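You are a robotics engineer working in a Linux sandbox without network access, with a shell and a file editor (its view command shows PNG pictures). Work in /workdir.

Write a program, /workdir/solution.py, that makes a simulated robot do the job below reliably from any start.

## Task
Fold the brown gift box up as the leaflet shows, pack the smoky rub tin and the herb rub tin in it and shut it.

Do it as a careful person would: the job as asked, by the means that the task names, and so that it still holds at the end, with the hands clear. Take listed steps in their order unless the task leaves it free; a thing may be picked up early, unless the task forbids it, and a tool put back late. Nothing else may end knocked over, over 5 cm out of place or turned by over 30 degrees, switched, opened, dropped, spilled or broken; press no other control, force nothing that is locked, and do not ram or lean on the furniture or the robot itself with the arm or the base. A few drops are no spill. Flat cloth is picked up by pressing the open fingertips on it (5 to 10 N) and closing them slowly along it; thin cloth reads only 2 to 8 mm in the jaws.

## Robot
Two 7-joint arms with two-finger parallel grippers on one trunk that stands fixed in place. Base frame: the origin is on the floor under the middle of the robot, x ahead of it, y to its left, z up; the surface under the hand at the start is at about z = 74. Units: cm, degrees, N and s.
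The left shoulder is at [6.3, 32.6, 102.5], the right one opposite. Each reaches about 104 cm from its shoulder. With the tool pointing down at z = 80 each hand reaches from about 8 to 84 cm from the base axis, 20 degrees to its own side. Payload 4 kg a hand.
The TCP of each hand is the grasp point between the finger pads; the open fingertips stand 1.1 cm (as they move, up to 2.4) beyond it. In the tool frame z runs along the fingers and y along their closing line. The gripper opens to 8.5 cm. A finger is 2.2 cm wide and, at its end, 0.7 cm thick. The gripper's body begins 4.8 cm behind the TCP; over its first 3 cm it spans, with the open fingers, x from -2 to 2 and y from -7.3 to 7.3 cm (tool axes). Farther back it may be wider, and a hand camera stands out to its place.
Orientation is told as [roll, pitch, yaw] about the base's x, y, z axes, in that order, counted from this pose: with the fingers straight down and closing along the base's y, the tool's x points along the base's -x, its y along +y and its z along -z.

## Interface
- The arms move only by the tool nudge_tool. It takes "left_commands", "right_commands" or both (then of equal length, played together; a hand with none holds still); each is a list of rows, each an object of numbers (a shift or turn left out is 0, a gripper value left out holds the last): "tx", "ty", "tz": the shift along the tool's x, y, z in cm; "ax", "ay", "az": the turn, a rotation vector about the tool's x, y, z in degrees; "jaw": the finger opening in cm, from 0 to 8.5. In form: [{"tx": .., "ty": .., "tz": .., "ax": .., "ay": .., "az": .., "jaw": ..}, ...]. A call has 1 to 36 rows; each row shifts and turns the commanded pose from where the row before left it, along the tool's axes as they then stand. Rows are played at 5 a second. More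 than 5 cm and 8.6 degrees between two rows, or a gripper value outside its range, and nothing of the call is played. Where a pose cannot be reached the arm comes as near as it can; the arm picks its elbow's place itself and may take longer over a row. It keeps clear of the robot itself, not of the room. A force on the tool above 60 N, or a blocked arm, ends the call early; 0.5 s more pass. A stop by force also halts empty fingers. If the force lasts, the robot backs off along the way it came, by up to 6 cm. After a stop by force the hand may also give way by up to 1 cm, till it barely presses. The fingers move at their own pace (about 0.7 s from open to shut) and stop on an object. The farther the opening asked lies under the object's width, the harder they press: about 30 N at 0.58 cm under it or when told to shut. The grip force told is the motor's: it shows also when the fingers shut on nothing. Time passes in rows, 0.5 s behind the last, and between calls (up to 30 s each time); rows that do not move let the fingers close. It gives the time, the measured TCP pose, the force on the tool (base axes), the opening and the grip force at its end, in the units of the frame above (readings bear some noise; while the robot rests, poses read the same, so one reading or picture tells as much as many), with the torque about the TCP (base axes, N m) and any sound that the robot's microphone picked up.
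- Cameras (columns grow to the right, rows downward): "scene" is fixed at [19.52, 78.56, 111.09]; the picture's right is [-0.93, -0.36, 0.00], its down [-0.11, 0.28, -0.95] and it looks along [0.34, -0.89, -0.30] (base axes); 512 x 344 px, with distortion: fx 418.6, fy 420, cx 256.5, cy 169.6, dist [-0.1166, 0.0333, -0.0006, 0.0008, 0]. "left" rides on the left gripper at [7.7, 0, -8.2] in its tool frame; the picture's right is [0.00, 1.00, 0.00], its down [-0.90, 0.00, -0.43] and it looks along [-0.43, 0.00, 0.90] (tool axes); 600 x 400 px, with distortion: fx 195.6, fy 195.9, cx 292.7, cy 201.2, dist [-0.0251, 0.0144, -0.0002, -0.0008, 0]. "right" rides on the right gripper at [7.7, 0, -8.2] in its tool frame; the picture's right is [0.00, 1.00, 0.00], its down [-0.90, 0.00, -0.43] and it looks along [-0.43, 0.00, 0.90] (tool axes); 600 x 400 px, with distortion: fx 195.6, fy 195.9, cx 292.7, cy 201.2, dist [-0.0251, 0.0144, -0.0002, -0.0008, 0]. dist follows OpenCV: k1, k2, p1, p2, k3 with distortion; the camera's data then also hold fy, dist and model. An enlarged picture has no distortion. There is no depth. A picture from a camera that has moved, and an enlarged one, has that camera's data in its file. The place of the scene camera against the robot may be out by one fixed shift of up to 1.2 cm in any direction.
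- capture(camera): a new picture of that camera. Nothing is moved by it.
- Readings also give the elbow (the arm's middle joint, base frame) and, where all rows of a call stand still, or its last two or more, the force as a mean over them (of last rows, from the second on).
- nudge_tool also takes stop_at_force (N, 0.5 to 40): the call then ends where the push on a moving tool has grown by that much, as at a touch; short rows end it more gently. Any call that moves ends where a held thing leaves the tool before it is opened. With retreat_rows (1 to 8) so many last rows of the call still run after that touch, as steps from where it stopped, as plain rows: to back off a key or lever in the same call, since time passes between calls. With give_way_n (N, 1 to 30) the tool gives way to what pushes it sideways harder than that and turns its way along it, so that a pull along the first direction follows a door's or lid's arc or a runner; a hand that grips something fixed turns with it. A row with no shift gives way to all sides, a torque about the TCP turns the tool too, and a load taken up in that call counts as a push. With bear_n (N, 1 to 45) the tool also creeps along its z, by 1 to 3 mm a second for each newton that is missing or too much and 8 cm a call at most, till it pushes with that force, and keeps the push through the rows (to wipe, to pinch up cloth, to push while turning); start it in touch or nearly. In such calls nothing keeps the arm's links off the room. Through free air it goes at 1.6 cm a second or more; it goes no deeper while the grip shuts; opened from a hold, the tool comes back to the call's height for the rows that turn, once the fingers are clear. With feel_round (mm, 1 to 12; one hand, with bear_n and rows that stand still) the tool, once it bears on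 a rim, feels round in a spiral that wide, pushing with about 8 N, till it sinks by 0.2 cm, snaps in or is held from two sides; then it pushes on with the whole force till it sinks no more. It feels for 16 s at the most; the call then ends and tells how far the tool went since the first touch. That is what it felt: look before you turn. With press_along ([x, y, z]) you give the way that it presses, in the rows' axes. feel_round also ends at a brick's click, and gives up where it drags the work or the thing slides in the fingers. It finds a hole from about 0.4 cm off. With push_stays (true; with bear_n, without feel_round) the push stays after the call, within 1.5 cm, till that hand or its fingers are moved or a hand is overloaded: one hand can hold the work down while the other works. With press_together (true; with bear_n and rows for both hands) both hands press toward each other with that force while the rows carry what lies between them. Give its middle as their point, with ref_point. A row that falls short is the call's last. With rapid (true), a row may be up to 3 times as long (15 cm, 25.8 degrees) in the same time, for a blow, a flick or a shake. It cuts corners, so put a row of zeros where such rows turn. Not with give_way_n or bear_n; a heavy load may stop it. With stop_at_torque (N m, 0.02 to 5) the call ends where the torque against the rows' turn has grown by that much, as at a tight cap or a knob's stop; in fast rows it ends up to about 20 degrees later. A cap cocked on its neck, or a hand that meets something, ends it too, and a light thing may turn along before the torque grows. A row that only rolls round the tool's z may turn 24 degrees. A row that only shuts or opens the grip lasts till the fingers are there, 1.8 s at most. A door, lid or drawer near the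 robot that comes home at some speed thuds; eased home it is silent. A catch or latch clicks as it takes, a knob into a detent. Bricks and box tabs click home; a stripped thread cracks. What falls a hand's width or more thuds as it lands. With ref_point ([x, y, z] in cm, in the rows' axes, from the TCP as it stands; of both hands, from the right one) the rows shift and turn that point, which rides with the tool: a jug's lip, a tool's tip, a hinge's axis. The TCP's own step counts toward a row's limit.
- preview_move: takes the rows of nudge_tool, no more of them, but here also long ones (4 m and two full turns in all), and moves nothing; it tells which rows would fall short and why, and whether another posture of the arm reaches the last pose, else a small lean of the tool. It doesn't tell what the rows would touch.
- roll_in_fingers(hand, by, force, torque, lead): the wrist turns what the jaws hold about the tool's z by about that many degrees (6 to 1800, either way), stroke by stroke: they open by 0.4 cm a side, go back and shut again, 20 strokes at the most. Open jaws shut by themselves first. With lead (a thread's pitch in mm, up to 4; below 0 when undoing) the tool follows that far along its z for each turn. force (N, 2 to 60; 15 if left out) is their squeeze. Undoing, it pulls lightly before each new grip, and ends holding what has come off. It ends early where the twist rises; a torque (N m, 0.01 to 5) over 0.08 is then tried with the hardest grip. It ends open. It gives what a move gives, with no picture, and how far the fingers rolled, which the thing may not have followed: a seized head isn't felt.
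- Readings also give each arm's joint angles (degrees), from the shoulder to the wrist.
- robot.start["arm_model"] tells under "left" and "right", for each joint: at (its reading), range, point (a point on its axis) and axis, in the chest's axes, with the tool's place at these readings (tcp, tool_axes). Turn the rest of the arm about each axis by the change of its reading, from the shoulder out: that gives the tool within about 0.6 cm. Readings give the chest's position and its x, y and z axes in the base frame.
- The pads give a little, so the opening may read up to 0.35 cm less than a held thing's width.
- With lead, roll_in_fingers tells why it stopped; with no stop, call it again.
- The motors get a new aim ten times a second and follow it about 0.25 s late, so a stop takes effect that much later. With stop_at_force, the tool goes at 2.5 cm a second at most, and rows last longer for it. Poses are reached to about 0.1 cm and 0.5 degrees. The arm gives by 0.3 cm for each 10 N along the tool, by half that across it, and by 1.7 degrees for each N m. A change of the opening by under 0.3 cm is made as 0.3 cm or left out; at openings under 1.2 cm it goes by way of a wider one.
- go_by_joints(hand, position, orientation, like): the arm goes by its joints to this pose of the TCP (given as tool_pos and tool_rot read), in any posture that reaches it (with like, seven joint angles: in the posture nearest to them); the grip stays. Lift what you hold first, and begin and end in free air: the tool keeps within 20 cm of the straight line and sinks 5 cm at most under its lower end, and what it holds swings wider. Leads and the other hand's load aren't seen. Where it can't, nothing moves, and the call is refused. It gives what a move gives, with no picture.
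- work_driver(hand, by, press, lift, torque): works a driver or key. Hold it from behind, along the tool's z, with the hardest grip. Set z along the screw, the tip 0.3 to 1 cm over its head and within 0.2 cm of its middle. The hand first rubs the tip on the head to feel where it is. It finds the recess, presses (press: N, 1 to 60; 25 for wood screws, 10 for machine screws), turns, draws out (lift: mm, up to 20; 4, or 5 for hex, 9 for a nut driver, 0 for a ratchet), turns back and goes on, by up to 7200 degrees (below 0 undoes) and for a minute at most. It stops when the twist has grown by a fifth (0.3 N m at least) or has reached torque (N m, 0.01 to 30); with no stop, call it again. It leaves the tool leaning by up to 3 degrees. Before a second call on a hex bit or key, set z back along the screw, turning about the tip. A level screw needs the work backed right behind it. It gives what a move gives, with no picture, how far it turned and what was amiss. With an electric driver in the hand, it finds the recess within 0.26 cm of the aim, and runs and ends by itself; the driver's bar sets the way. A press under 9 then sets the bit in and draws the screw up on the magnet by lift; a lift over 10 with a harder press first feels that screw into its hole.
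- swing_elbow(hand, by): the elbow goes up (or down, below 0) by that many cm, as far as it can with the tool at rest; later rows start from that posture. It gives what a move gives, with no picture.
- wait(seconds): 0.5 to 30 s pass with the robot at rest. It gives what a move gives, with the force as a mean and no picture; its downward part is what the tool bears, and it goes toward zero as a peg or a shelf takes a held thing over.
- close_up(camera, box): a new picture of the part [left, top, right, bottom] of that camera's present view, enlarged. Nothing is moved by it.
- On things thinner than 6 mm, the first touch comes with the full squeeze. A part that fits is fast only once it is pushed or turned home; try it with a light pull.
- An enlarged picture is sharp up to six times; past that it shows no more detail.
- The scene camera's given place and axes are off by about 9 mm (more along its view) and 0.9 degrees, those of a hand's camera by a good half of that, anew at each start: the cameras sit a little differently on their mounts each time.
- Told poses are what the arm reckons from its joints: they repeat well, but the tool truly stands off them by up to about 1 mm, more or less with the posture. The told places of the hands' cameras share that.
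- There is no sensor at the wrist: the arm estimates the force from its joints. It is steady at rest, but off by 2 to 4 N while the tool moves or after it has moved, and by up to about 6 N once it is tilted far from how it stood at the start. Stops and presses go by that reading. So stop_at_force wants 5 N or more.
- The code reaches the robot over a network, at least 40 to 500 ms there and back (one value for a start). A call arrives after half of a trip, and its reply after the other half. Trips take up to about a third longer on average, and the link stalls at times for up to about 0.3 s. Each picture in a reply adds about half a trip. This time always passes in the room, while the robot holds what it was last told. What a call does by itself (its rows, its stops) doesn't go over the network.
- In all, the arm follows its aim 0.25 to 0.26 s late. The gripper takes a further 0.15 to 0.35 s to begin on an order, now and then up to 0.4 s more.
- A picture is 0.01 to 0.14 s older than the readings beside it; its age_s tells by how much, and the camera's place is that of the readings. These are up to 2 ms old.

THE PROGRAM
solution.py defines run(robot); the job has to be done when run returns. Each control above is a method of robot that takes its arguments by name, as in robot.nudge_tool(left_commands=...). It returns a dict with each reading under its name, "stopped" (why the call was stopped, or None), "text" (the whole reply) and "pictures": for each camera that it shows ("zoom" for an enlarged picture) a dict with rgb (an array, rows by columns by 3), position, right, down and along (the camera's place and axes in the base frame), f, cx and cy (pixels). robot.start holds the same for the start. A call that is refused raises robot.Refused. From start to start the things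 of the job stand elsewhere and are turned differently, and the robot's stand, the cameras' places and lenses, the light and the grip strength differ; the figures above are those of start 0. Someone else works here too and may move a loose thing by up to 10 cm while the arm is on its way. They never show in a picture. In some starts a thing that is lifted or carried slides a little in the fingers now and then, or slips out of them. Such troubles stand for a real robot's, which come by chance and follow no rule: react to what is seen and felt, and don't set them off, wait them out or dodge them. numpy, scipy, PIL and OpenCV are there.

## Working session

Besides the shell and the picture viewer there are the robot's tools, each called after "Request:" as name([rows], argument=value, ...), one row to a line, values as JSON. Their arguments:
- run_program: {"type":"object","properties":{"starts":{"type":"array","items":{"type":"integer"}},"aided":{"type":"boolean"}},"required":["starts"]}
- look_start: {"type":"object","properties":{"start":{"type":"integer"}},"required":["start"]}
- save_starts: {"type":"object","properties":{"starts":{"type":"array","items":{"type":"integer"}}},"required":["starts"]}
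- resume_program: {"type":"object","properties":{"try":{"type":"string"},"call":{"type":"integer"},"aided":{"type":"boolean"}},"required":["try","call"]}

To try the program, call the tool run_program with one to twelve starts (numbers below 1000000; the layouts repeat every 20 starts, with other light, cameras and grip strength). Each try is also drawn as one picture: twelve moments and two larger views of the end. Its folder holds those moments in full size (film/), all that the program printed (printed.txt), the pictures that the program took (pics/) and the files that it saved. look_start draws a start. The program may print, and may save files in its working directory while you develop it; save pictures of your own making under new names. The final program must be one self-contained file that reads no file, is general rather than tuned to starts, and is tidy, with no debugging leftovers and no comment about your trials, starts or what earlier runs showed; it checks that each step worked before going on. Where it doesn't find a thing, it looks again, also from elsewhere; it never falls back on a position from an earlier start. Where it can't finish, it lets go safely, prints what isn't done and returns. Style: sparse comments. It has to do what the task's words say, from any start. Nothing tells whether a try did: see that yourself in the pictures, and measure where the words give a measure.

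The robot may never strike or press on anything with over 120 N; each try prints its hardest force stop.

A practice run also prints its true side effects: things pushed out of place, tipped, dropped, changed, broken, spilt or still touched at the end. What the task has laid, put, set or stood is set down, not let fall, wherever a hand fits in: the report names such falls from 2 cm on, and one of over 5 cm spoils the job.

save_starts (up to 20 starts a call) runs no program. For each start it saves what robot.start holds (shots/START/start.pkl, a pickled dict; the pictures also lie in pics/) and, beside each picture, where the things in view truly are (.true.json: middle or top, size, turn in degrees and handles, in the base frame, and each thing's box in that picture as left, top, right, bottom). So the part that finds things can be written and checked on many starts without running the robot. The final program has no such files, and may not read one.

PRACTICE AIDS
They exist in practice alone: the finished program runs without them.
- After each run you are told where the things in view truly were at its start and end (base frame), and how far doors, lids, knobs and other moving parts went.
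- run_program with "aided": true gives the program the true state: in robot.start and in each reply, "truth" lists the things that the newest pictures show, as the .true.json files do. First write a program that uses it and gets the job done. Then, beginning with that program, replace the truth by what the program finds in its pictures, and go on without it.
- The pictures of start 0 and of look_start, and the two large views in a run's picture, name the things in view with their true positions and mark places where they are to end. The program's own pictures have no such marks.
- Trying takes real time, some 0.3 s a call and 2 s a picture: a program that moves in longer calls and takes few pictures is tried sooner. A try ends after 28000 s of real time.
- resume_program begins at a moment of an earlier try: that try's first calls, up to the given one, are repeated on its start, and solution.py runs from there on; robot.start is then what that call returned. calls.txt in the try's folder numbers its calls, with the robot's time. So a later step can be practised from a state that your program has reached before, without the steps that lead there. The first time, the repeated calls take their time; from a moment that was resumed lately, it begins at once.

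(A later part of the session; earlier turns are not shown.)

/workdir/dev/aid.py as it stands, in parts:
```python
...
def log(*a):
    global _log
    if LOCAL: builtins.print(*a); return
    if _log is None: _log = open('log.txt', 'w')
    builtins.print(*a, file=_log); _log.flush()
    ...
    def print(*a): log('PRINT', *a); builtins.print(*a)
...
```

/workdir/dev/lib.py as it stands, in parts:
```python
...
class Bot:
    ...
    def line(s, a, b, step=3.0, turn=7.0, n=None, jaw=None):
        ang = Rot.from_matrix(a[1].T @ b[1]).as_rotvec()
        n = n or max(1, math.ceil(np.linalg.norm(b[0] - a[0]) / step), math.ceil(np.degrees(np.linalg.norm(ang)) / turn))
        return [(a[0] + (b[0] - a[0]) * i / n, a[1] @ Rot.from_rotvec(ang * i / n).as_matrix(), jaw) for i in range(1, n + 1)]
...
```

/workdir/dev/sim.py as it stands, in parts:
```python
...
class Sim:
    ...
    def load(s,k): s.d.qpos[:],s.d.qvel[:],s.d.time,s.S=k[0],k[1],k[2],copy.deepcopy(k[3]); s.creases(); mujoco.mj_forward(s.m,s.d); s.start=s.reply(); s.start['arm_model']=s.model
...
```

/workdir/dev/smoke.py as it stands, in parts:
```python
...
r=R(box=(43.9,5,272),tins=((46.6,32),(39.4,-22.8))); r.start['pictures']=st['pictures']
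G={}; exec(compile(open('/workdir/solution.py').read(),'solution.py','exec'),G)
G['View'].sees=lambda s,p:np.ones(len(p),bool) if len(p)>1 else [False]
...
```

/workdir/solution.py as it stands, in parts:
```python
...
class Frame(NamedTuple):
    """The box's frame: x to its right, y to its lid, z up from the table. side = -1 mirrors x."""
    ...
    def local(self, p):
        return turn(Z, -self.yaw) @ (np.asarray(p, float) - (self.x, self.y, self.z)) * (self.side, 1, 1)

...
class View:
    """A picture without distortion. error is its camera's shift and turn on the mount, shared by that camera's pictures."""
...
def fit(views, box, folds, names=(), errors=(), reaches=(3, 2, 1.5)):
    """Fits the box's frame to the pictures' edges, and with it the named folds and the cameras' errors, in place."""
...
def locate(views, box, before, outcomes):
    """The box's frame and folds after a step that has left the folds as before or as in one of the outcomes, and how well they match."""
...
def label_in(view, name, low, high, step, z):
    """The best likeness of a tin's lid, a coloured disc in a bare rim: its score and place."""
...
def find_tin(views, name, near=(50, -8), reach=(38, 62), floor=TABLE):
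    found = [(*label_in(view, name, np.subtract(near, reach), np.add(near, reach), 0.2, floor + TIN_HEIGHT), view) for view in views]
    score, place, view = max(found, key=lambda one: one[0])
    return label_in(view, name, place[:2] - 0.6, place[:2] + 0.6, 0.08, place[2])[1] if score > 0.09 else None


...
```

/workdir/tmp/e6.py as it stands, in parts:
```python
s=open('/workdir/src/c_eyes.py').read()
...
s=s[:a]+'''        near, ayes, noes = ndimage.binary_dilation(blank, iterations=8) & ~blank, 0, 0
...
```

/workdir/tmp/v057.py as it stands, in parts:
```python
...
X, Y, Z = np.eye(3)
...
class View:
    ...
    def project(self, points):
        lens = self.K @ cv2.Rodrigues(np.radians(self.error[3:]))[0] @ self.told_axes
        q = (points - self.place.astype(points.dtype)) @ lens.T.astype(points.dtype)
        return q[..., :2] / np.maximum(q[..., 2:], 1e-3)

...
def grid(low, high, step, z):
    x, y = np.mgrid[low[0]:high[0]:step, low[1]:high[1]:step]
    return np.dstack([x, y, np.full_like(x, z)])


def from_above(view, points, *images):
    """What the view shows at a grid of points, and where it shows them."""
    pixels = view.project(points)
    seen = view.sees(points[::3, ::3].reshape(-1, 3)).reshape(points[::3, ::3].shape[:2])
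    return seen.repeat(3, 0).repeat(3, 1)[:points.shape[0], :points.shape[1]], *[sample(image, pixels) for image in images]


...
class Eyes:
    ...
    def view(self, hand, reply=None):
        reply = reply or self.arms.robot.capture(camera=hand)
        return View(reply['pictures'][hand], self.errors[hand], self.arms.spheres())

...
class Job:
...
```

View /workdir/tmp/a.png

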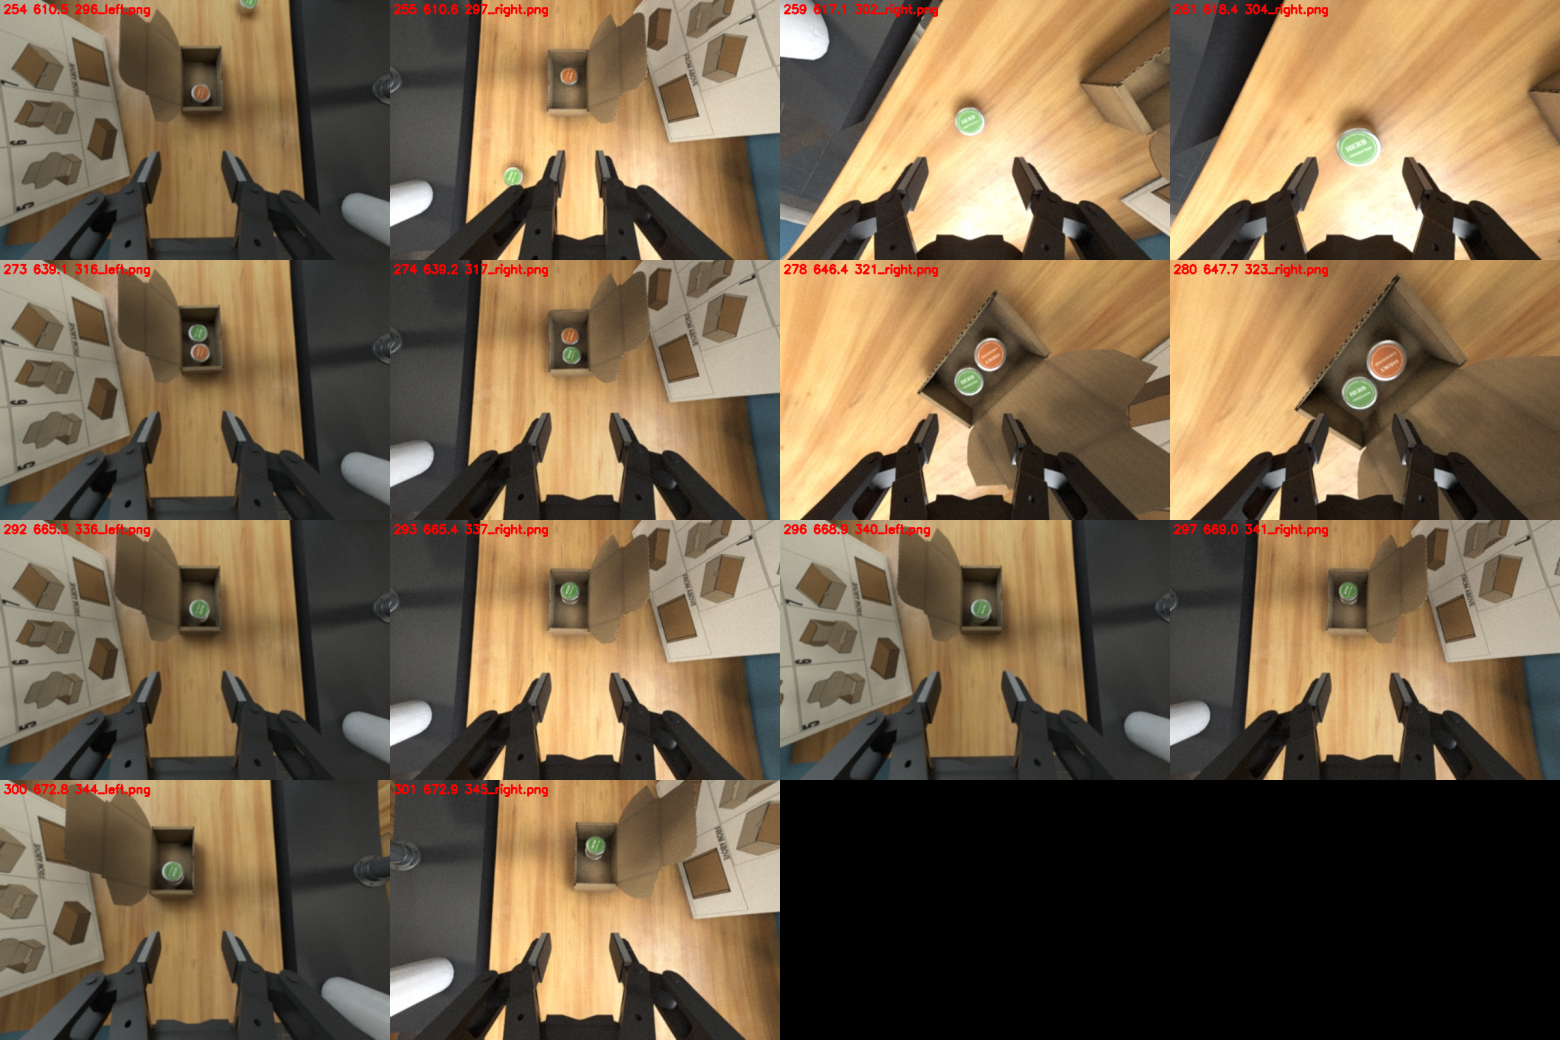

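```bash
cd /workdir && cat runs/057_start244/pics/316_left.json | head -c 900; echo; grep -n "class Frame" -A28 src/*.py | cut -d- -f3- | head -50; grep -n "def take_tin" -B48 -A75 src/f_lid.py src/e_sides.py src/d_moves.py | cut -d- -f3- | head -170
```

```text
{"position": [51.27, 13.66, 110.86], "right": [-1.0, 0.0048, -0.0019], "down": [0.005, 0.9972, -0.0744], "along": [0.0015, -0.0744, -0.9972], "f": 195.6, "cx": 292.7, "cy": 201.2, "fy": 195.9, "dist": [-0.0251, 0.0144, -0.0002, -0.0008, 0], "model": "radial", "age_s": 0.036}
src/a_core.py:76:class Frame(NamedTuple):
    """The box's frame: x to its right, y to its lid, z up from the table. side = -1 mirrors x."""
    x: float
    y: float
    yaw: float
    z: float = TABLE
    side: int = 1

    def of(self, hand):
        return self._replace(side=SIDE[hand])

    def vector(self, v):
        return turn(Z, self.yaw) @ (np.asarray(v, float) * (self.side, 1, 1))

    def point(self, p):
        return self.vector(p) + (self.x, self.y, self.z)

    def local(self, p):
        return turn(Z, -self.yaw) @ (np.asarray(p, float) - (self.x, self.y, self.z)) * (self.side, 1, 1)

    def pose(self, tip, up, camera, jaw, step=FAST):
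        """up runs from the fingertips to the wrist; camera is the side that the camera stands on."""
        z = -unit(self.vector(up))
        y = unit(np.cross(z, self.vector(camera)))
        return Pose(self.point(tip), np.column_stack([np.cross(y, z), y, z]), jaw, step)


def blend(a, b, t):
    return Pose(a.tip + (b.tip - a.tip) * t, a.R @ cv2.Rodrigues(rotvec(a.R.T @ b.R) * t)[0], a.jaw + (b.jaw - a.jaw) * t, b.step)

def tucking(box, lid, tuck, step=SLOW, gap=0.0, jaw=4.5, reach=3.2):
    """The front finger is on the tuck; the rear one stands over the lid."""
    face = lid_face(lid + tuck)
    point = on_lid(2, LID, lid) + lid_way(lid + tuck) * reach + face * (CARD / 2 + gap)
    below = reach * sin(tuck) - CARD / 2 * cos(tuck) + CARD / 2 + 0.2
    tilt = max(0, lid - 90 + math.degrees(math.asin(min(1, below / jaw))))
    across = np.array([0, cos(tilt), sin(tilt)])
    return box.pose(point + across * jaw / 2, (0, -sin(tilt), cos(tilt)), -X, jaw, step)


def tuck_in(arms, hand, box):
    box, other = box.of(OTHER[hand]), OTHER[hand]
    arms.travel(other, backstop(box, 1.8, FAST).backed(5), 14)
    arms.go(other, backstop(box, 1.8, EASY), backstop(box, 0, SLOW))
    arms.travel(hand, tucking(box, 26, 55, FAST, 2.5), 22)
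    arms.go(hand, *[tucking(box, *angles) for angles in ((26, 55), (36, 65), (44, 78), (50, 92))])
    arms.go(hand, *[tucking(box, *angles) for angles in ((53, 104), (55, 116))])
    arms.go(hand, *[tucking(box, *angles, CREEP) for angles in ((61, 116), (67, 113))])
    press = lambda y, z, step=SLOW: box.pose((2, y, z), Z, -X, 4.5, step)
    arms.go(hand, press(-3.3, 7.3), press(-4.0, 6.6), press(-4.0, 5.3))
    arms.go(hand, press(-4.0, 8), press(-4.0, 14, FAST))
    arms.go(other, backstop(box, 1.5, EASY), backstop(box, 1.5, FAST).backed(10))


class Tongs(NamedTuple):
    """How a hand holds a tin. As a rule the jaws stand aslant, for in the box they have room only across its corner."""
    hand: str
    tilt: float = 0.0
    yaw: float = 48.0
    width: float = 2 * TIN_RADIUS

    def pose(self, place, height, jaw=None, step=FAST):
        R = turn(Z, -SIDE[self.hand] * self.yaw) @ DOWN @ turn(Y, self.tilt)
        return Pose(np.array([*place[:2], TABLE + height]), R, jaw or self.width - 0.8, step)

    def hold(self, arms):
        return -0.45 < arms.width(self.hand) - self.width < 0.8

    def gap(self, place, jaw, things, heights=(0.8, 2.5, 4, 6, 8, 10, 13)):
        return clearance(joined(*[hand_spheres(self.pose(place, height, jaw)) for height in heights]), things)

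    def turned_clear(self, place, jaw, things):
        """These tongs, turned as far as need be to go down beside the things."""
        turned = (self._replace(yaw=self.yaw + by) for by in range(-45, 166, 15))
        return max(turned, key=lambda one: min(one.gap(place, jaw, things), 1.5) - abs(one.yaw - self.yaw) / 200)


src/f_lid.py:136:def take_tin(arms, tongs, place, jaw):
    height = place[2] - TABLE - TIN_HEIGHT + 0.8
    arms.go(tongs.hand, tongs.pose(place, height + 3.2, jaw, EASY), tongs.pose(place, height, jaw, EASY))
    arms.go(tongs.hand, *[tongs.pose(place, height)] * 3)


def round_the_lid(box, start):
    """Places by which a tin from behind the box gets to its side."""
    x, y, _ = box.local(start)
    x = math.copysign(max(abs(x), 22), x)
    return [box.point((x, y, 0)), box.point((math.copysign(22, x), min(y, 6), 0)), box.point((math.copysign(17, x), 0, 0))] if y > 2 else []


def tin_way(taking, tongs, places, things):
    """The legs of a tin's way: low over the bare table, and higher from where something is to be crossed or the jaws have to turn."""
    height = 2.2 if taking == tongs else 8.5
    legs = [[taking.pose(places[0], height, step=EASY)]]
    for start, end in zip(places, places[1:]):
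        for place in np.linspace(start, end, 30):
            needed = things[np.linalg.norm((things - place)[:, :2], axis=1) < 9, 2].max(initial=0) - TABLE + 2.7
            if needed > height + 0.5:
                legs.append([tongs.pose(place, height, step=2.5), tongs.pose(place, needed, step=2.5)])
                height = needed
        legs.append([tongs.pose(end, height, step=2.5)])
    return legs


def set_tin(arms, tongs, place, floor, jaw):
    arms.go(tongs.hand, tongs.pose(place, floor + 2, step=EASY), tongs.pose(place, floor + 0.75, step=CREEP))
    arms.go(tongs.hand, *[tongs.pose(place, floor + 0.75, jaw, EASY)] * 3)
    arms.go(tongs.hand, tongs.pose(place, 9, jaw, EASY))


def tongs_on_edge(hand, frame, things):
    """A tin on edge is taken across its round or by its faces, as the fingers have more room."""
    grips = [Tongs(hand, 0, (20 + by - SIDE[hand] * frame.yaw) % 180 - 20, width) for by, width in ((0, 2 * TIN_RADIUS), (90, TIN_HEIGHT))]
    return max(grips, key=lambda one: min(one.gap(frame, one.width + 1.1, things, [4.5]), 0))


def tip_tin(arms, hand, place, on_edge):
    """A quarter turn of a tin, from a face on to its edge or from there on to a face."""
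    before, after = (TIN_RADIUS, TIN_HEIGHT / 2) if on_edge else (TIN_HEIGHT / 2, TIN_RADIUS)
    jaws = lambda tilt, height, jaw=None, step=EASY: Tongs(hand, tilt).pose(place, height - 0.15, jaw, step)
    arms.go(hand, jaws(-36, 7, 6.4), jaws(-36, before, 6.4))
    arms.go(hand, *[jaws(-36, before)] * 3)
    if not Tongs(hand).hold(arms):
        raise Failed('the tin is not in the fingers')
    arms.go(hand, jaws(-36, 3.4), jaws(54, 3.4), jaws(54, after, step=CREEP))
    arms.go(hand, *[jaws(54, after, 6.4)] * 3)
    arms.go(hand, jaws(54, 7, 6.4))
```

```bash
cd /workdir && export OMP_NUM_THREADS=1 && cat > tmp/rp244.py <<'E'
import sys,json,cv2,numpy as np,importlib.util,glob
spec=importlib.util.spec_from_file_location('s','/workdir/solution.py'); s=importlib.util.module_from_spec(spec); spec.loader.exec_module(s)
from types import SimpleNamespace
d='runs/057_start244/pics/'
errs={h:np.zeros(6) for h in s.HANDS}
def V(n):
    j=json.load(open(d+n+'.json')); j['rgb']=cv2.imread(d+n+'.png')[...,::-1].copy()
    return s.View(j,errs[n.split('_')[1]],(np.array([[0,0,0.]]),np.array([0.1])))
pics=sorted(p.split('/')[-1][:-4] for p in glob.glob(d+'*.png') if 'scene' not in p)
print(pics[:10])
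views=[V(p) for p in pics[:6]]
box=s.fit(views[-4:],s.Frame(45.7,-3.9,-39),{},errors=list(errs.values()),reaches=(12,9,6,4,3,2,1.5))
print(box,errs)
folds={**s.TRAY} if hasattr(s,'TRAY') else {}
print(folds)
box=s.Frame(49,-2,-91)
for a,b in (('296_left','297_right'),('316_left','317_right'),('336_left','337_right')):
    vs=[V(a),V(b)]
    box,folds,q=s.locate(vs,box,folds,[{}])
    print(a,box,q)
    for name,near in (('smoky',(49,0.8)),('herb',(49,-4.8))):
        for v in vs:
            print('  ',name,s.label_in(v,name,np.subtract(near,13),np.add(near,13),0.2,s.TABLE+s.TIN_HEIGHT))
        p=s.find_tin(vs,name,near,(13,13)); 
        if p is not None:
            p2=s.find_tin(vs,name,p[:2],(2,2),s.TABLE+s.CARD); print('  ->',p,p2,box.local(p2) if p2 is not None else None)
E
python3 tmp/rp244.py
```

```text
['000_left', '000_right', '005_left', '006_right', '010_left', '011_right', '016_left', '018_left', '032_left', '033_right']
Frame(x=np.float64(45.731929925411784), y=np.float64(-3.98220924824859), yaw=np.float64(-39.614468554197614), z=74.0, side=1) {'left': array([-0.00576332, -0.13581493,  0.74912018,  0.0639752 ,  0.00711955,
       -0.77774806]), 'right': array([ 0.04477809, -0.04971304, -0.05580084, -0.3568262 ,  0.17474058,
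       -0.20878977])}
{'front wall': 90, 'back wall': 90, 'lid': -27, 'left outer wall': 90, 'left wall top': 82, 'left inner wall': 98, 'left front ear': 90, 'left back ear': 90, 'right outer wall': 90, 'right wall top': 82, 'right inner wall': 98, 'right front ear': 90, 'right back ear': 90}
296_left Frame(x=np.float64(48.28484543345282), y=np.float64(-2.2253928551743574), yaw=np.float64(-90.09673196620433), z=74.0, side=1) 0.6091148858157778
   smoky (0.2353450506925583, array([48.2,  0.4, 76.4]))
   smoky (0.2157125025987625, array([48.4,  0.8, 76.4]))
  -> [48.28  0.4  76.4 ] [48.28  0.6  76.7 ] [-2.82538065 -0.00961551  2.7       ]
   herb (-0.0, array([ 33. , -20.8,  76.4]))
   herb (-0.0, array([ 33. , -20.8,  76.4]))
316_left Frame(x=np.float64(48.51696188041095), y=np.float64(-2.187477123261859), yaw=np.float64(-88.93738106014806), z=74.0, side=1) 0.5921945748143127
   smoky (0.24509674310684204, array([48.4,  0.6, 76.4]))
   smoky (0.20755353569984436, array([48.6,  0.8, 76.4]))
  -> [48.4   0.52 76.4 ] [48.52  0.64 76.7 ] [-2.82693452  0.05547354  2.7       ]
   herb (0.17974457144737244, array([48.8, -5.2, 76.4]))
   herb (0.1920609176158905, array([48.8, -4.8, 76.4]))
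  -> [48.96 -4.8  76.4 ] [48.96 -4.92 76.7 ] [2.74026915 0.39228692 2.7       ]
336_left Frame(x=np.float64(49.00106034884007), y=np.float64(-2.0328595001735814), yaw=np.float64(-91.21788573715567), z=74.0, side=1) 0.5918288934426229
   smoky (-0.0, array([ 33. , -15.2,  76.4]))
   smoky (-0.0, array([ 33. , -15.2,  76.4]))
   herb (0.15691354870796204, array([48.8, -0.4, 76.4]))
   herb (0.1479729413986206, array([48.8,  2.4, 76.4]))
  -> [48.8 -0.4 76.4] [48.88  2.12 76.7 ] [-4.14934828 -0.20930002  2.7       ]
```

```bash
cd /workdir && cat dev/mk.sh; ls dev; cat dev/z_dev.py 2>/dev/null | head -90; grep -n "def spheres" -A14 src/a_core.py; grep -n "def hand_spheres" -A16 src/a_core.py
```

```text
#!/bin/bash
cd /workdir; cat src/*.py dev/aid.py "$@" > solution.py; python3 -m py_compile solution.py && rm -rf __pycache__
aid.py
at.sh
dry.py
e1.py
e2.py
e3.py
e4.py
e5.py
ev.py
fake.py
ik.py
lib.py
loc.py
mk.sh
over.py
rep.py
resume.py
sheet.py
show.sh
sim.py
sim_old.py
smoke.py
st1.py
st2.py
st3.py
st4.py
stat.py
sub.py
vis.py
x1.py
x2.py
x3.py
x4.py
x5.py
x6.py
y1.py
182:    def spheres(self, q):
183-        joints = self.forward(q)[2]
184-        return np.concatenate([np.linspace(joints[i], joints[i + 2], 8) for i in (1, 3)]), np.full(16, 5.5)
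185-
186-    def room(self, poses):
187-        q, least = None, math.inf
188-        for pose in poses:
189-            q, room = self.solve(pose, q)
190-            least = min(least, room)
191-        return least
192-
193-
194-class Arms:
195-    def __init__(self, robot):
196-        self.robot = robot
--
215:    def spheres(self):
216-        """Centres and radii of spheres that cover both arms."""
217-        return joined(*[hand_spheres(self.measured(hand)) for hand in HANDS],
218-                      *[self.linkage[hand].spheres(np.array(self.reading[hand + '_joint angles'])) for hand in HANDS])
219-
220-    def note(self, reply):
221-        self.reading = reply
222-        self.heard += str(reply.get('heard', ''))
223-
224-    def commands(self, hand, rows):
225-        last, commands = self.aim[hand], []
226-        jaws = [0.0 if pose.jaw < JAW_STEP else round(min(float(pose.jaw), OPEN), 3) for pose in rows]
227-        for pose, jaw in zip(rows, jaws):
228-            values = [*last.R.T @ (pose.tcp - last.tcp), *np.degrees(rotvec(last.R.T @ pose.R))]
229-            commands.append({key: round(float(v), 4) for key, v in zip(('tx', 'ty', 'tz', 'ax', 'ay', 'az'), values)})
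122:def hand_spheres(pose):
123-    """Centres and radii of spheres that cover a hand."""
124-    parts = [(0, 0, -10, 4), (0, 0, -15, 4.4), (0, 0, -22, 4.6), (0, 0, -30, 4.6), (7.9, 0, -11.9, 2.3), (-5.2, 0, -12.4, 2.4)]
125-    for s in (-1, 1):
126-        half = pose.jaw / 2
127-        parts += [(0, s * (half + 0.4), -1, 1.2), (0, s * (half + 1.5), -4.6, 1.6), (0, s * (4.8 + half / 4), -8.8, 1.6), (6, 3 * s, -18.4, 2.3)]
128-    parts = np.array(parts)
129-    return pose.tip + parts[:, :3] @ pose.R.T, parts[:, 3]
130-
131-
132-def joined(*parts):
133-    return [np.concatenate(column) for column in zip(*parts)]
134-
135-
136-def clearance(some, others):
137-    (p, r), (q, s) = some, others
138-    return float((np.linalg.norm(p[:, None] - q, axis=2) - r[:, None] - s).min())
```

```bash
cd /workdir && cat dev/aid.py; cat > tmp/x_log.py <<'E'

_tn = Job.tin_near
def _tin_near(self, views, name, reach):
    r = _tn(self, views, name, reach)
    if self.locked:
        log('tin_near', name, np.round(self.tins[name], 2), '->', None if r is None else np.round(r, 2), 'box', np.round(self.box[:3], 2))
    return r
Job.tin_near = _tin_near
_li = label_in
def label_in(view, name, low, high, step, z):
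    r = _li(view, name, low, high, step, z)
    if step < 0.1 or high[0] - low[0] < 30:
        log('   label', name, step, round(z, 1), round(r[0], 3), np.round(r[1], 2), np.round(view.place, 1))
    return r
E
```

```text
# ---------------- dev helpers
import builtins, time as _time
_log = None
def log(*a):
    global _log
    if LOCAL: builtins.print(*a); return
    if _log is None: _log = open('log.txt', 'w')
    builtins.print(*a, file=_log); _log.flush()
LOCAL = globals().get('LOCAL', False)
TRUTH = {}
def _take(rep):
    for t in rep.get('truth', []): TRUTH[t['name'].replace('brown gift box ', '')] = t
_note = Arms.note
def _note2(self, reply):
    _note(self, reply); _take(reply)
    if not LOCAL and 'click' in reply['text']: log('  TEXT', [l for l in reply['text'].split('\n') if 'click' in l])
    if reply['stopped']: log('  STOP', reply['stopped'][:90])
    if not LOCAL:
        for k in reply:
            if k not in self.robot.start and k != 'truth' and 'stop' not in k and 'joints allow' not in k and 'mean force' not in k: log('  KEY', k, reply[k])
Arms.note = _note2
def true_frame():
    b = TRUTH['brown gift box']; return Frame(b['centre'][0], b['centre'][1], b['yaw'])
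_shown = {}
def _new(key, v, tol):
    if key in _shown and np.abs(np.subtract(v, _shown[key])).max() < tol: return False
    _shown[key] = v; return True
def angles(full=False):
    if 'brown gift box' not in TRUTH: return ''
    b = TRUTH['brown gift box']
    if full: _shown.clear()
    for n, t in TRUTH.items():
        if 'now' in t: _shown.setdefault(n, 0)
    out = [f"{''.join(w[0] for w in n.split()).upper()}={t['now']:.0f}" for n, t in TRUTH.items() if 'now' in t and _new(n, t['now'], 1.8)]
    if _new('box', [*b['centre'], b['yaw'] / 5, b['tilt'] / 5], 0.25): out.append(f"box({b['centre'][0]:.1f},{b['centre'][1]:.1f},{b['centre'][2] - 74.15:.1f}) {b['yaw']:.0f} t{b['tilt']}")
    return ' '.join(out)
def say(arms, tag, *views, **kw):
    L = arms.reading
    if not LOCAL: _take(arms.robot.start) if not TRUTH else 0
    out = []
    for h in HANDS:
        e = np.linalg.norm(arms.measured(h, arms.aim[h].jaw).tip - arms.aim[h].tip); F = arms.force(h); q = np.array(L[h + '_joint angles']); lim = arms.linkage[h].limits
        s = [f"F{','.join(str(round(v)) for v in F)}"] * bool(_new(h + 'F', F, 5)) + [f'w{arms.width(h):.2f}'] * bool(not (LOCAL and arms.aim[h].jaw == 0 and arms.reading[h + '_grasp_force'] < 29) and _new(h + 'w', arms.width(h), .1)) + [f'e{e:.1f}'] * bool(e > .6)
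        s += [f'q{j + 1}={q[j]:.0f}' for j in range(7) if min(q[j] - lim[j, 0], lim[j, 1] - q[j]) < 10] + [f'q{np.round(q).astype(int)}'] * JOINTS
        if s: out.append(h[0].upper() + ':' + ' '.join(s))
    if 'bear' in tag or 'fold_back' in tag: out.append(str([np.round(true_frame().local(arms.measured(h).tip), 2).tolist() + [round(arms.force(h)[2])] for h in HANDS if arms.aim[h].tip[2] > TABLE + 6]))
    log(f"{''.join(w[:4] for w in tag.rstrip('0123456789').split('_')) + tag[len(tag.rstrip('0123456789')):]} {L['t']:.0f}s", angles(), *out, arms.heard, *(['|', arms.robot.hits()] if LOCAL else []))
    arms.heard = arms.heard if 'lock' in tag else ''
    if LOCAL:
        if views and SNAP: arms.robot.snap(tag, views, **kw)
    elif views and PICS: zoom(arms, kw.get('at', (0, 0, 4)), kw.get('half', 13))
JOINTS = False; SNAP = True; PICS = True
def zoom(arms, at, half, cam='scene'):
    c = arms.robot.start['pictures'].get(cam) if cam == 'scene' else None
    if c is None:
        c = arms.robot.capture(camera=cam)['pictures'][cam]
        if cam == 'scene': arms.robot.start['pictures'][cam] = c
    d = true_frame().point(at) - c['position']; z = d @ c['along']
    u = c['cx'] + c['f'] * (d @ c['right']) / z; v = c['cy'] + c['f'] * (d @ c['down']) / z; k = c['f'] * half / z
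    H, W = c['rgb'].shape[:2]
    _take(arms.robot.close_up(camera=cam, box=[max(0, u - k * 1.5), max(0, v - k), min(W, u + k * 1.5), min(H, v + k)]))

import sys as _sys
VIEW = {}
QUIET = ('travel', 'rise', 'swing', 'move_tin', 'pick_tin')
_move = Arms.move
def _move2(self, paths, **k):
    f = _sys._getframe(1)
    if f.f_code.co_name == 'go': f = f.f_back
    name = f.f_code.co_name; n = _move2.count[name] = _move2.count.get(name, 0) + 1 if _move2.last == name else 1
    if name not in QUIET: _move2.last = name
    try: return _move(self, paths, **k)
    finally:
        if not LOCAL:
            with open('aims.txt', 'a') as out: out.write(repr((self.reading['t'], {h: [np.round(self.aim[h].tip, 4).tolist(), np.round(self.aim[h].R, 6).tolist(), float(self.aim[h].jaw)] for h in HANDS})) + '\n')
        if name not in QUIET:
            tag = f'{name}{n}'; v = VIEW.get(tag) or VIEW.get(name) or ((), {})
            say(self, tag, *v[0], **v[1])
_move2.count = {}; _move2.last = None
Arms.move = _move2
def tin_at(n): return np.array(TRUTH[n + ' rub tin']['centre'])
import pickle as _pickle
def true_folds(): return {n.replace('tuck flap', 'tuck').replace('lid wing', 'wing'): t['now'] for n, t in TRUTH.items() if 'now' in t}
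def short(n): return ''.join(w[0] for w in n.split()).upper()
def record(kind, **data):
    if not LOCAL:
        with open('rec.pk', 'ab') as out: _pickle.dump((kind, data), out)
def key(views): return [tuple(np.round(v.told_place, 2)) for v in views]
OVERRIDE = False
_view = Eyes.view
def _view2(self, hand, reply=None):
    reply = reply or self.arms.robot.capture(camera=hand); _take(reply); v = _view(self, hand, reply)
    record('view', key=key([v])[0], hand=hand, spheres=v.spheres, t=self.arms.reading['t'], truth=dict(TRUTH), error=v.error.copy(), fresh=[t['name'] for t in reply.get('truth', [])])
    return v
Eyes.view = _view2
def state(job):
    p = job.plan
    return dict(t=job.arms.reading['t'], box=tuple(job.box), folds=job.folds, tins=job.tins, locked=job.locked, errors=job.eyes.errors,
                plan=p and (tuple(p.handle), p.bearing, p.camera, tuple(p.back), tuple(p.sides), tuple(p.closing), p.closer, p.swept[::7].astype(np.float16)),
                bench=(job.bench.inside.astype(np.float16), job.bench.clear.astype(np.float16)), aim={h: tuple(job.arms.aim[h]) for h in HANDS})
def compare(job, tag, names=()):
    if 'brown gift box' not in TRUTH: return log(tag, f"{job.arms.reading['t']:.0f}s", np.round(job.box[:3], 1), *[f'{short(n)}={job.folds[n]:.0f}' for n in names])
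    T, F = true_frame(), true_folds(); d = T.local(job.box.point((0, 0, 0)))
    wrong = [n for n in F if abs(job.folds.get(n, 0) - F[n]) > 7]
    bad = max(abs(d[0]), abs(d[1])) > 0.35 or abs(wrap(job.box.yaw - T.yaw)) > 2 or any(n in names for n in wrong)
    log(f"== {tag} {job.arms.reading['t']:.0f}s err {d[0]:.2f} {d[1]:.2f} {wrap(job.box.yaw - T.yaw):.1f}", *[f'{short(n)}={job.folds.get(n, 0):.0f}/{F[n]:.0f}' for n in wrong], 'BAD' * bool(bad))
    if OVERRIDE and bad: job.box = T; job.folds = {**job.folds, **F}
_look = Job.look
def _look2(self, *outcomes):
    expected = outcomes[0] if outcomes else {}
    try: _look(self, *outcomes)
    except Failed:
        if not OVERRIDE: raise
        log('LOOK FAILED'); self.box = true_frame(); self.folds = {**self.folds, **true_folds()}
    compare(self, f'look q{_locate2.q:.2f} {_locate2.t:.0f}cpu', expected); record('state', **state(self))
Job.look = _look2
_locate = locate
def _locate2(views, box, before, expected):
    t = _time.process_time(); out = _locate(views, box, before, expected); _locate2.q, _locate2.t = out[2], _time.process_time() - t
    record('locate', views=key(views), box=tuple(box), before=dict(before), expected=list(expected), out=(tuple(out[0]), dict(out[1]), out[2]))
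    return out
_locate2.q = _locate2.t = 0
locate = _locate2
_survey = Job.survey
def _survey2(self):
    _take(self.arms.robot.start); _survey(self); compare(self, f'survey {len(self.views)}'); log('   errors', *[np.round(e, 2) for e in self.eyes.errors.values()])
Job.survey = _survey2
_plan = make_plan
def make_plan(*a):
    p = _plan(*a); log('   plan', p.handle.hand, int(p.handle.camera[0]), p.bearing, p.camera, *[np.round(f[:3]).astype(int) for f in p[3:6]], p.closer); return p
_find = find_tin
def find_tin(views, name, *a):
    p = _find(views, name, *a)
    if name + ' rub tin' in TRUTH:
        d = None if p is None else np.round(p[:2] - tin_at(name)[:2], 1)
        if p is None or np.abs(d).max() > 0.25: log('   tin', name, len(views), d, np.round(tin_at(name), 1))
    return p
if not LOCAL:
    def print(*a): log('PRINT', *a); builtins.print(*a)
_run = run
def run(robot):
    try: _run(robot)
    except Exception:
        import traceback; log(traceback.format_exc())
    if TRUTH: log('END', angles(True))
def load_state(job, s):
    job.box, job.folds, job.tins, job.locked = Frame(*s['box']), dict(s['folds']), dict(s['tins']), set(s['locked'])
    for h in HANDS:
        job.eyes.errors[h][:] = s['errors'][h]; job.arms.aim[h] = job.arms.wanted[h] = Pose(*s['aim'][h])
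    p = s['plan']; job.plan = p and Plan(Handle(*p[0]), p[1], p[2], *[Frame(*f) for f in p[3:6]], p[6], p[7].astype(float))
    job.bench = Bench.__new__(Bench); job.bench.points = grid(Bench.LOW, Bench.HIGH, Bench.STEP, TABLE); job.bench.inside, job.bench.clear = (a.astype(float) for a in s['bench'])
def go_on(job):
    """Runs the steps from a loaded state on."""
    job.survey = lambda: None; seek = job.seek_tin; job.seek_tin = lambda *n: None
    if job.locked or job.folds.get('left front ear', 0) > 30:
        bring = job.bring; job.clear_table = lambda: None; job.bring = lambda g, s: bring(g, s) if g is job.plan.closing else None
    if job.folds.get('tuck', 0) > 30: job.packed = lambda n: True
    try:
        for part in job.steps():
            if 'front wall' in part: job.seek_tin = seek; job.views = job.views or [job.eyes.view(h) for h in HANDS]
    except Failed as e: log('NOT DONE', part, e)
    if TRUTH: log('END', angles(True))
_swing = Arms.swing
def _swing2(self, hand, pose, posture):
    q = np.round(self.reading[hand + '_joint angles']).astype(int); ok = _swing(self, hand, pose, posture)
    log('   swing', hand, ok, q, np.round(posture).astype(int), _sys._getframe(2).f_code.co_name); return ok
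Arms.swing = _swing2
_check = Job.check_place
def _check2(self):
    seen = []; view = self.eyes.view
    self.eyes.view = lambda h: (seen.append(view(h)), seen[-1])[1]
    try: _check(self)
    except Failed:
        log('CHECK FAILED')
        if not OVERRIDE or not close(true_frame(), self.box, 0.8, 3): raise
    finally:
        self.eyes.view = view
        if not LOCAL:
            card = Card(self.folds); near = best_frame(seen, card, self.box); record('check', views=key(seen), box=tuple(self.box), folds=dict(self.folds))
            log(f'   check {match(seen, card, near):.2f} {math.dist(near[:2], self.box[:2]):.1f} {wrap(near.yaw - self.box.yaw):.0f}')
Job.check_place = _check2
_wait = Arms.wait
def _wait2(self, s): _wait(self, s); say(self, 'wait')
Arms.wait = _wait2
```

```bash
cd /workdir && export OMP_NUM_THREADS=1 && cat > tmp/rp244b.py <<'E'
exec(open('tmp/rp244.py').read().split("folds={")[0])
rng=np.random.default_rng(0); base={h:e.copy() for h,e in errs.items()}
vs=[V('316_left'),V('317_right')]
for i in range(150):
    for h in errs: errs[h][:]=base[h]*rng.uniform(0,1.2)+rng.normal(0,0.2,6)
    near=np.array([48.7,0.7])+rng.normal(0,0.2,2)
    p=s.find_tin(vs,'smoky',near,(13,13)); p2=None if p is None else s.find_tin(vs,'smoky',p[:2],(2,2),s.TABLE+s.CARD)
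    if p2 is None or np.abs(p2[:2]-(48.7,0.7)).max()>1.2: print(i,p,p2)
print('done')
E
python3 tmp/rp244b.py
```

```text
['000_left', '000_right', '005_left', '006_right', '010_left', '011_right', '016_left', '018_left', '032_left', '033_right']
Frame(x=np.float64(45.731929925411784), y=np.float64(-3.98220924824859), yaw=np.float64(-39.614468554197614), z=74.0, side=1) {'left': array([-0.00576332, -0.13581493,  0.74912018,  0.0639752 ,  0.00711955,
       -0.77774806]), 'right': array([ 0.04477809, -0.04971304, -0.05580084, -0.3568262 ,  0.17474058,
       -0.20878977])}
0 [48.53081781  0.55354653 76.4       ] [44.93081781 -3.04645347 76.7       ]
4 [48.30981092  0.90047852 76.4       ] [44.70981092 -2.69952148 76.7       ]
6 [48.58367183  0.24185594 76.4       ] [44.98367183 -3.35814406 76.7       ]
7 [48.49545165  0.75169056 76.4       ] [44.89545165 -2.64830944 76.7       ]
9 [4.85828560e+01 2.03534269e-02 7.64000000e+01] [44.98285604 -3.57964657 76.7       ]
10 [44.82263782 -2.93043859 76.4       ] None
11 [4.81111470e+01 3.84493606e-02 7.64000000e+01] [44.511147   -3.36155064 76.7       ]
15 [48.54094339  0.87054969 76.4       ] [44.94094339 -2.72945031 76.7       ]
16 [48.37116151  0.30824864 76.4       ] [44.77116151 -3.29175136 76.7       ]
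20 [48.57172161  0.43193797 76.4       ] [44.97172161 -3.16806203 76.7       ]
33 [48.43649625  0.55649037 76.4       ] [44.83649625 -2.84350963 76.7       ]
38 [48.46271603  0.23935035 76.4       ] [44.86271603 -3.36064965 76.7       ]
42 [48.55006017  0.3788672  76.4       ] [44.95006017 -3.0211328  76.7       ]
46 [4.82508771e+01 2.08272429e-02 7.64000000e+01] [44.65087714 -3.37917276 76.7       ]
50 [48.44269818  0.2935322  76.4       ] [44.84269818 -3.1064678  76.7       ]
52 [48.32176193  0.34075152 76.4       ] [44.72176193 -3.25924848 76.7       ]
53 [48.25152867  1.05877348 76.4       ] [44.65152867 -2.54122652 76.7       ]
54 [48.54222392  0.64914    76.4       ] [44.94222392 -2.75086    76.7       ]
60 [4.81959643e+01 6.61426402e-02 7.64000000e+01] [44.59596433 -3.33385736 76.7       ]
64 [44.97599796 -3.065326   76.4       ] None
67 [48.41035501  0.17453486 76.4       ] [44.81035501 -3.22546514 76.7       ]
69 [44.89519211 -2.96989821 76.4       ] None
76 [48.42374653  0.65405123 76.4       ] [44.82374653 -2.74594877 76.7       ]
81 [48.67286817  0.68174144 76.4       ] [45.07286817 -2.71825856 76.7       ]
85 [48.22599591  0.75709439 76.4       ] [44.62599591 -2.64290561 76.7       ]
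89 [48.28105492  0.92650589 76.4       ] [44.68105492 -2.67349411 76.7       ]
90 [44.32281371 -3.03267113 76.4       ] None
95 [44.7153602  -3.18596875 76.4       ] None
98 [48.2180866   0.18413813 76.4       ] [44.6180866  -3.21586187 76.7       ]
102 [44.81749274 -2.88065257 76.4       ] None
107 [48.64353829  0.64148961 76.4       ] [45.04353829 -2.95851039 76.7       ]
108 [4.87426857e+01 5.76361620e-03 7.64000000e+01] [45.14268572 -3.39423638 76.7       ]
110 [44.76883568 -3.14828599 76.4       ] None
122 [48.32654366  0.60736368 76.4       ] [44.72654366 -2.79263632 76.7       ]
145 [45.18283144 -3.29106417 76.4       ] None
148 [48.59178362  0.76753093 76.4       ] [44.99178362 -2.63246907 76.7       ]
done
```

```bash
cd /workdir && export OMP_NUM_THREADS=1 && cat > tmp/rp244c.py <<'E'
exec(open('tmp/rp244.py').read().split("folds={")[0])
import math
rng=np.random.default_rng(0); base={h:e.copy() for h,e in errs.items()}
vs=[V('316_left'),V('317_right')]
for h in errs: errs[h][:]=base[h]*rng.uniform(0,1.2)+rng.normal(0,0.2,6)
for v in vs:
  for step in (0.2,0.08):
    points=s.grid(np.subtract((48.5,0.55),3.6),np.add((48.5,0.55),3.6),step,76.7)
    seen,colour=s.from_above(v,points,v.redness-0.33)
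    x, y = np.mgrid[-round(3 / step):round(3 / step) + 1, -round(3 / step):round(3 / step) + 1] * step
    radius=np.hypot(x,y)
    mean = lambda image, mask: cv2.filter2D(image.astype(np.float32), -1, (mask / mask.sum()).astype(np.float32), borderType=cv2.BORDER_CONSTANT)
    print(step,seen.mean(),mean(seen,radius<2.6).max(),mean(colour,radius<2).max(),colour.max(), s.label_in(v,'smoky',np.subtract((48.5,0.55),.6),np.add((48.5,0.55),.6),step,76.7))
E
python3 tmp/rp244c.py
```

```text
['000_left', '000_right', '005_left', '006_right', '010_left', '011_right', '016_left', '018_left', '032_left', '033_right']
Frame(x=np.float64(45.731929925411784), y=np.float64(-3.98220924824859), yaw=np.float64(-39.614468554197614), z=74.0, side=1) {'left': array([-0.00576332, -0.13581493,  0.74912018,  0.0639752 ,  0.00711955,
       -0.77774806]), 'right': array([ 0.04477809, -0.04971304, -0.05580084, -0.3568262 ,  0.17474058,
       -0.20878977])}
0.2 1.0 1.0 0.03001801 0.13270514 (0.2446611523628235, array([48.5 ,  0.55, 76.7 ]))
0.08 1.0 1.0 0.029467981 0.13642801 (0.0, array([44.9 , -3.05, 76.7 ]))
0.2 1.0 1.0 0.10841939 0.21957213 (0.21029701828956604, array([48.7 ,  0.95, 76.7 ]))
0.08 1.0 1.0 0.10705348 0.22049393 (0.21209001541137695, array([48.74,  0.95, 76.7 ]))
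```

```bash
cd /workdir && ls runs/057_start244 runs/ | head -20; nproc; export OMP_NUM_THREADS=1; cat > tmp/gate.py <<'E'
import sys,json,cv2,numpy as np,importlib.util,glob,math,pickle
from multiprocessing import Pool
from scipy import ndimage
cv2.setNumThreads(1)
spec=importlib.util.spec_from_file_location('s','/workdir/tmp/v057.py'); s=importlib.util.module_from_spec(spec); spec.loader.exec_module(s)
def V(p):
    j=json.load(open(p[:-3]+'json')); j['rgb']=cv2.imread(p)[...,::-1].copy()
    return s.View(j,np.zeros(6),(np.array([[0,0,0.]]),np.array([0.1])))
def peaks(view,name,step=0.2):
    points=s.grid((12,-70),(88,54),step,76.5)
    colour = view.redness - 0.33 if name == 'smoky' else np.minimum(-view.redness, view.warmth - view.redness)
    seen,colour=s.from_above(view,points,colour)
    x, y = np.mgrid[-round(3 / step):round(3 / step) + 1, -round(3 / step):round(3 / step) + 1] * step
    radius, sector = np.hypot(x, y), np.arctan2(y, x) // (math.pi / 3) % 6
    mean = lambda image, mask: cv2.filter2D(image.astype(np.float32), -1, (mask / mask.sum()).astype(np.float32), borderType=cv2.BORDER_CONSTANT)
    disc, rim = (radius > 1.2) & (radius < 2.05), (radius > 2.15) & (radius < 2.55)
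    steps = np.array([mean(colour, disc & (sector == i)) - mean(colour, rim & (sector == i)) for i in range(6)])
    score = (steps.min(0) + steps.mean(0)) / 2 * (mean(seen, radius < 2.6) > 0.9)
    c=mean(colour,radius<2); d=mean(colour,disc); r=mean(colour,rim)
    pk=np.argwhere((score==ndimage.maximum_filter(score,21))&(score>0.07))
    return [(float(score[i,j]),float(c[i,j]),float(d[i,j]),float(r[i,j]),points[i,j,:2].round(1).tolist(),view.project(points[i,j]).round().tolist()) for i,j in pk]
def one(p):
    v=V(p); return p,{n:peaks(v,n) for n in s.TINS}
if __name__=='__main__':
    ps=[]
    for r in sorted(glob.glob('runs/04[189]_*')+glob.glob('runs/057_*')):
        a=sorted(p for p in glob.glob(r+'/pics/*.png') if 'scene' not in p and 'zoom' not in p)
        ps+=a[2:6]+a[-40:-10:1][::2][:0]+a[-36:-14]
    print(len(ps))
    with Pool(4) as P: out=P.map(one,ps,8)
    pickle.dump(out,open('tmp/gate.pk','wb'))
E
time python3 tmp/gate.py
```

```text
runs/:
002_start0
003_start17
004_start17
005_start17
006_start17
007_start17
008_start17
009_start17
010_start17
011_start17
012_start17
013_start17
014_start17
015_start17
016_start1
016_start11
016_start12
016_start4
018_start29
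2
1248
real	3m56.285s
user	7m26.540s
sys	0m16.749s
```

```bash
cd /workdir && cat > tmp/gate2.py <<'E'
import pickle,numpy as np,cv2
import matplotlib; matplotlib.use('Agg')
E
python3 tmp/gate2.py 2>&1 | tail -1; cat > tmp/gate2.py <<'E'
import pickle,numpy as np,cv2
out=pickle.load(open('tmp/gate.pk','rb'))
ims=[]
for n in ('smoky','herb'):
    im=np.full((500,750,3),255,np.uint8)
    X=lambda c:int((c+0.35)*1000); Y=lambda sc:int(490-sc*1000)
    for c in np.arange(-0.3,0.41,0.1): cv2.line(im,(X(c),0),(X(c),499),(220,220,220),1); cv2.putText(im,f'{c:.1f}',(X(c),495),0,0.4,(0,0,0))
    for sc in np.arange(0.1,0.5,0.1): cv2.line(im,(0,Y(sc)),(749,Y(sc)),(220,220,220),1); cv2.putText(im,f'{sc:.1f}',(0,Y(sc)),0,0.4,(0,0,0))
    cv2.line(im,(X(.03),0),(X(.03),499),(0,0,255),1); cv2.line(im,(0,Y(.09)),(749,Y(.09)),(0,0,255),1)
    for p,d in out:
        for sc,c,*_ in d[n]: cv2.circle(im,(X(c),Y(sc)),2,(160,60,0),-1)
    cv2.putText(im,n,(30,20),0,0.7,(0,0,0),2); ims.append(im)
cv2.imwrite('tmp/a.png',np.hstack(ims))
for n in ('smoky','herb'):
    rows=[(round(c,3),round(sc,3),round(dd,2),round(r,2),p.split('/')[1],p.split('/')[-1],xy) for p,d in out for sc,c,dd,r,xy,px in d[n] if sc>0.09 and -0.06<c<0.05]
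    print(n,len(rows))
    for r in sorted(rows)[::max(1,len(rows)//25)]: print(r)
E
python3 tmp/gate2.py
```

```text
ModuleNotFoundError: No module named 'matplotlib'
smoky 25
(-0.054, 0.096, -0.12, -0.26, '049_start212', '300_left.png', [39.0, 29.6])
(-0.031, 0.121, -0.05, -0.2, '048_start210', '017_left.png', [72.8, 29.8])
(-0.03, 0.102, -0.07, -0.24, '049_start216', '011_left.png', [76.0, 30.4])
(-0.013, 0.103, -0.06, -0.19, '041_start195', '189_right.png', [28.4, 16.8])
(-0.012, 0.097, -0.06, -0.24, '041_start199', '014_left.png', [29.6, 22.2])
(0.02, 0.195, -0.0, -0.21, '049_start212', '005_left.png', [44.8, 32.8])
(0.025, 0.121, 0.01, -0.19, '057_start249', '014_left.png', [55.6, 13.6])
(0.03, 0.228, 0.01, -0.22, '049_start212', '010_left.png', [44.6, 32.6])
(0.034, 0.227, 0.02, -0.21, '048_start213', '005_left.png', [37.6, 17.0])
(0.035, 0.149, -0.01, -0.18, '048_start202', '270_left.png', [35.8, 14.8])
(0.038, 0.13, 0.02, -0.12, '041_start195', '008_right.png', [28.8, 16.8])
(0.038, 0.266, 0.02, -0.25, '049_start212', '358_left.png', [51.0, -9.4])
(0.039, 0.25, 0.03, -0.24, '048_start204', '298_left.png', [47.6, 0.4])
(0.039, 0.257, 0.03, -0.24, '048_start204', '318_left.png', [47.6, 0.4])
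(0.04, 0.159, 0.02, -0.16, '041_start181', '006_right.png', [50.2, 32.6])
(0.04, 0.185, 0.02, -0.19, '041_start182', '007_left.png', [38.8, 10.6])
(0.041, 0.152, 0.0, -0.17, '048_start202', '297_left.png', [35.6, 15.0])
(0.042, 0.226, 0.03, -0.21, '048_start213', '010_left.png', [38.2, 16.8])
(0.043, 0.25, 0.02, -0.25, '049_start212', '339_left.png', [50.8, -9.4])
(0.044, 0.198, 0.04, -0.17, '048_start200', '010_left.png', [43.0, 27.4])
(0.045, 0.196, 0.03, -0.17, '048_start200', '005_left.png', [44.4, 28.2])
(0.045, 0.252, 0.03, -0.24, '049_start212', '320_left.png', [50.8, -9.6])
(0.046, 0.219, 0.03, -0.2, '041_start182', '012_left.png', [38.0, 10.2])
(0.047, 0.143, 0.01, -0.19, '041_start194', '015_left.png', [28.0, 29.8])
(0.048, 0.178, 0.04, -0.18, '048_start213', '291_left.png', [24.6, -16.4])
herb 3
(-0.013, 0.093, -0.03, -0.14, '049_start229', '336_right.png', [62.6, -44.6])
(0.019, 0.091, -0.05, -0.16, '049_start231', '301_right.png', [63.0, -28.0])
(0.032, 0.093, -0.01, -0.11, '049_start205', '211_left.png', [35.2, -24.4])
```

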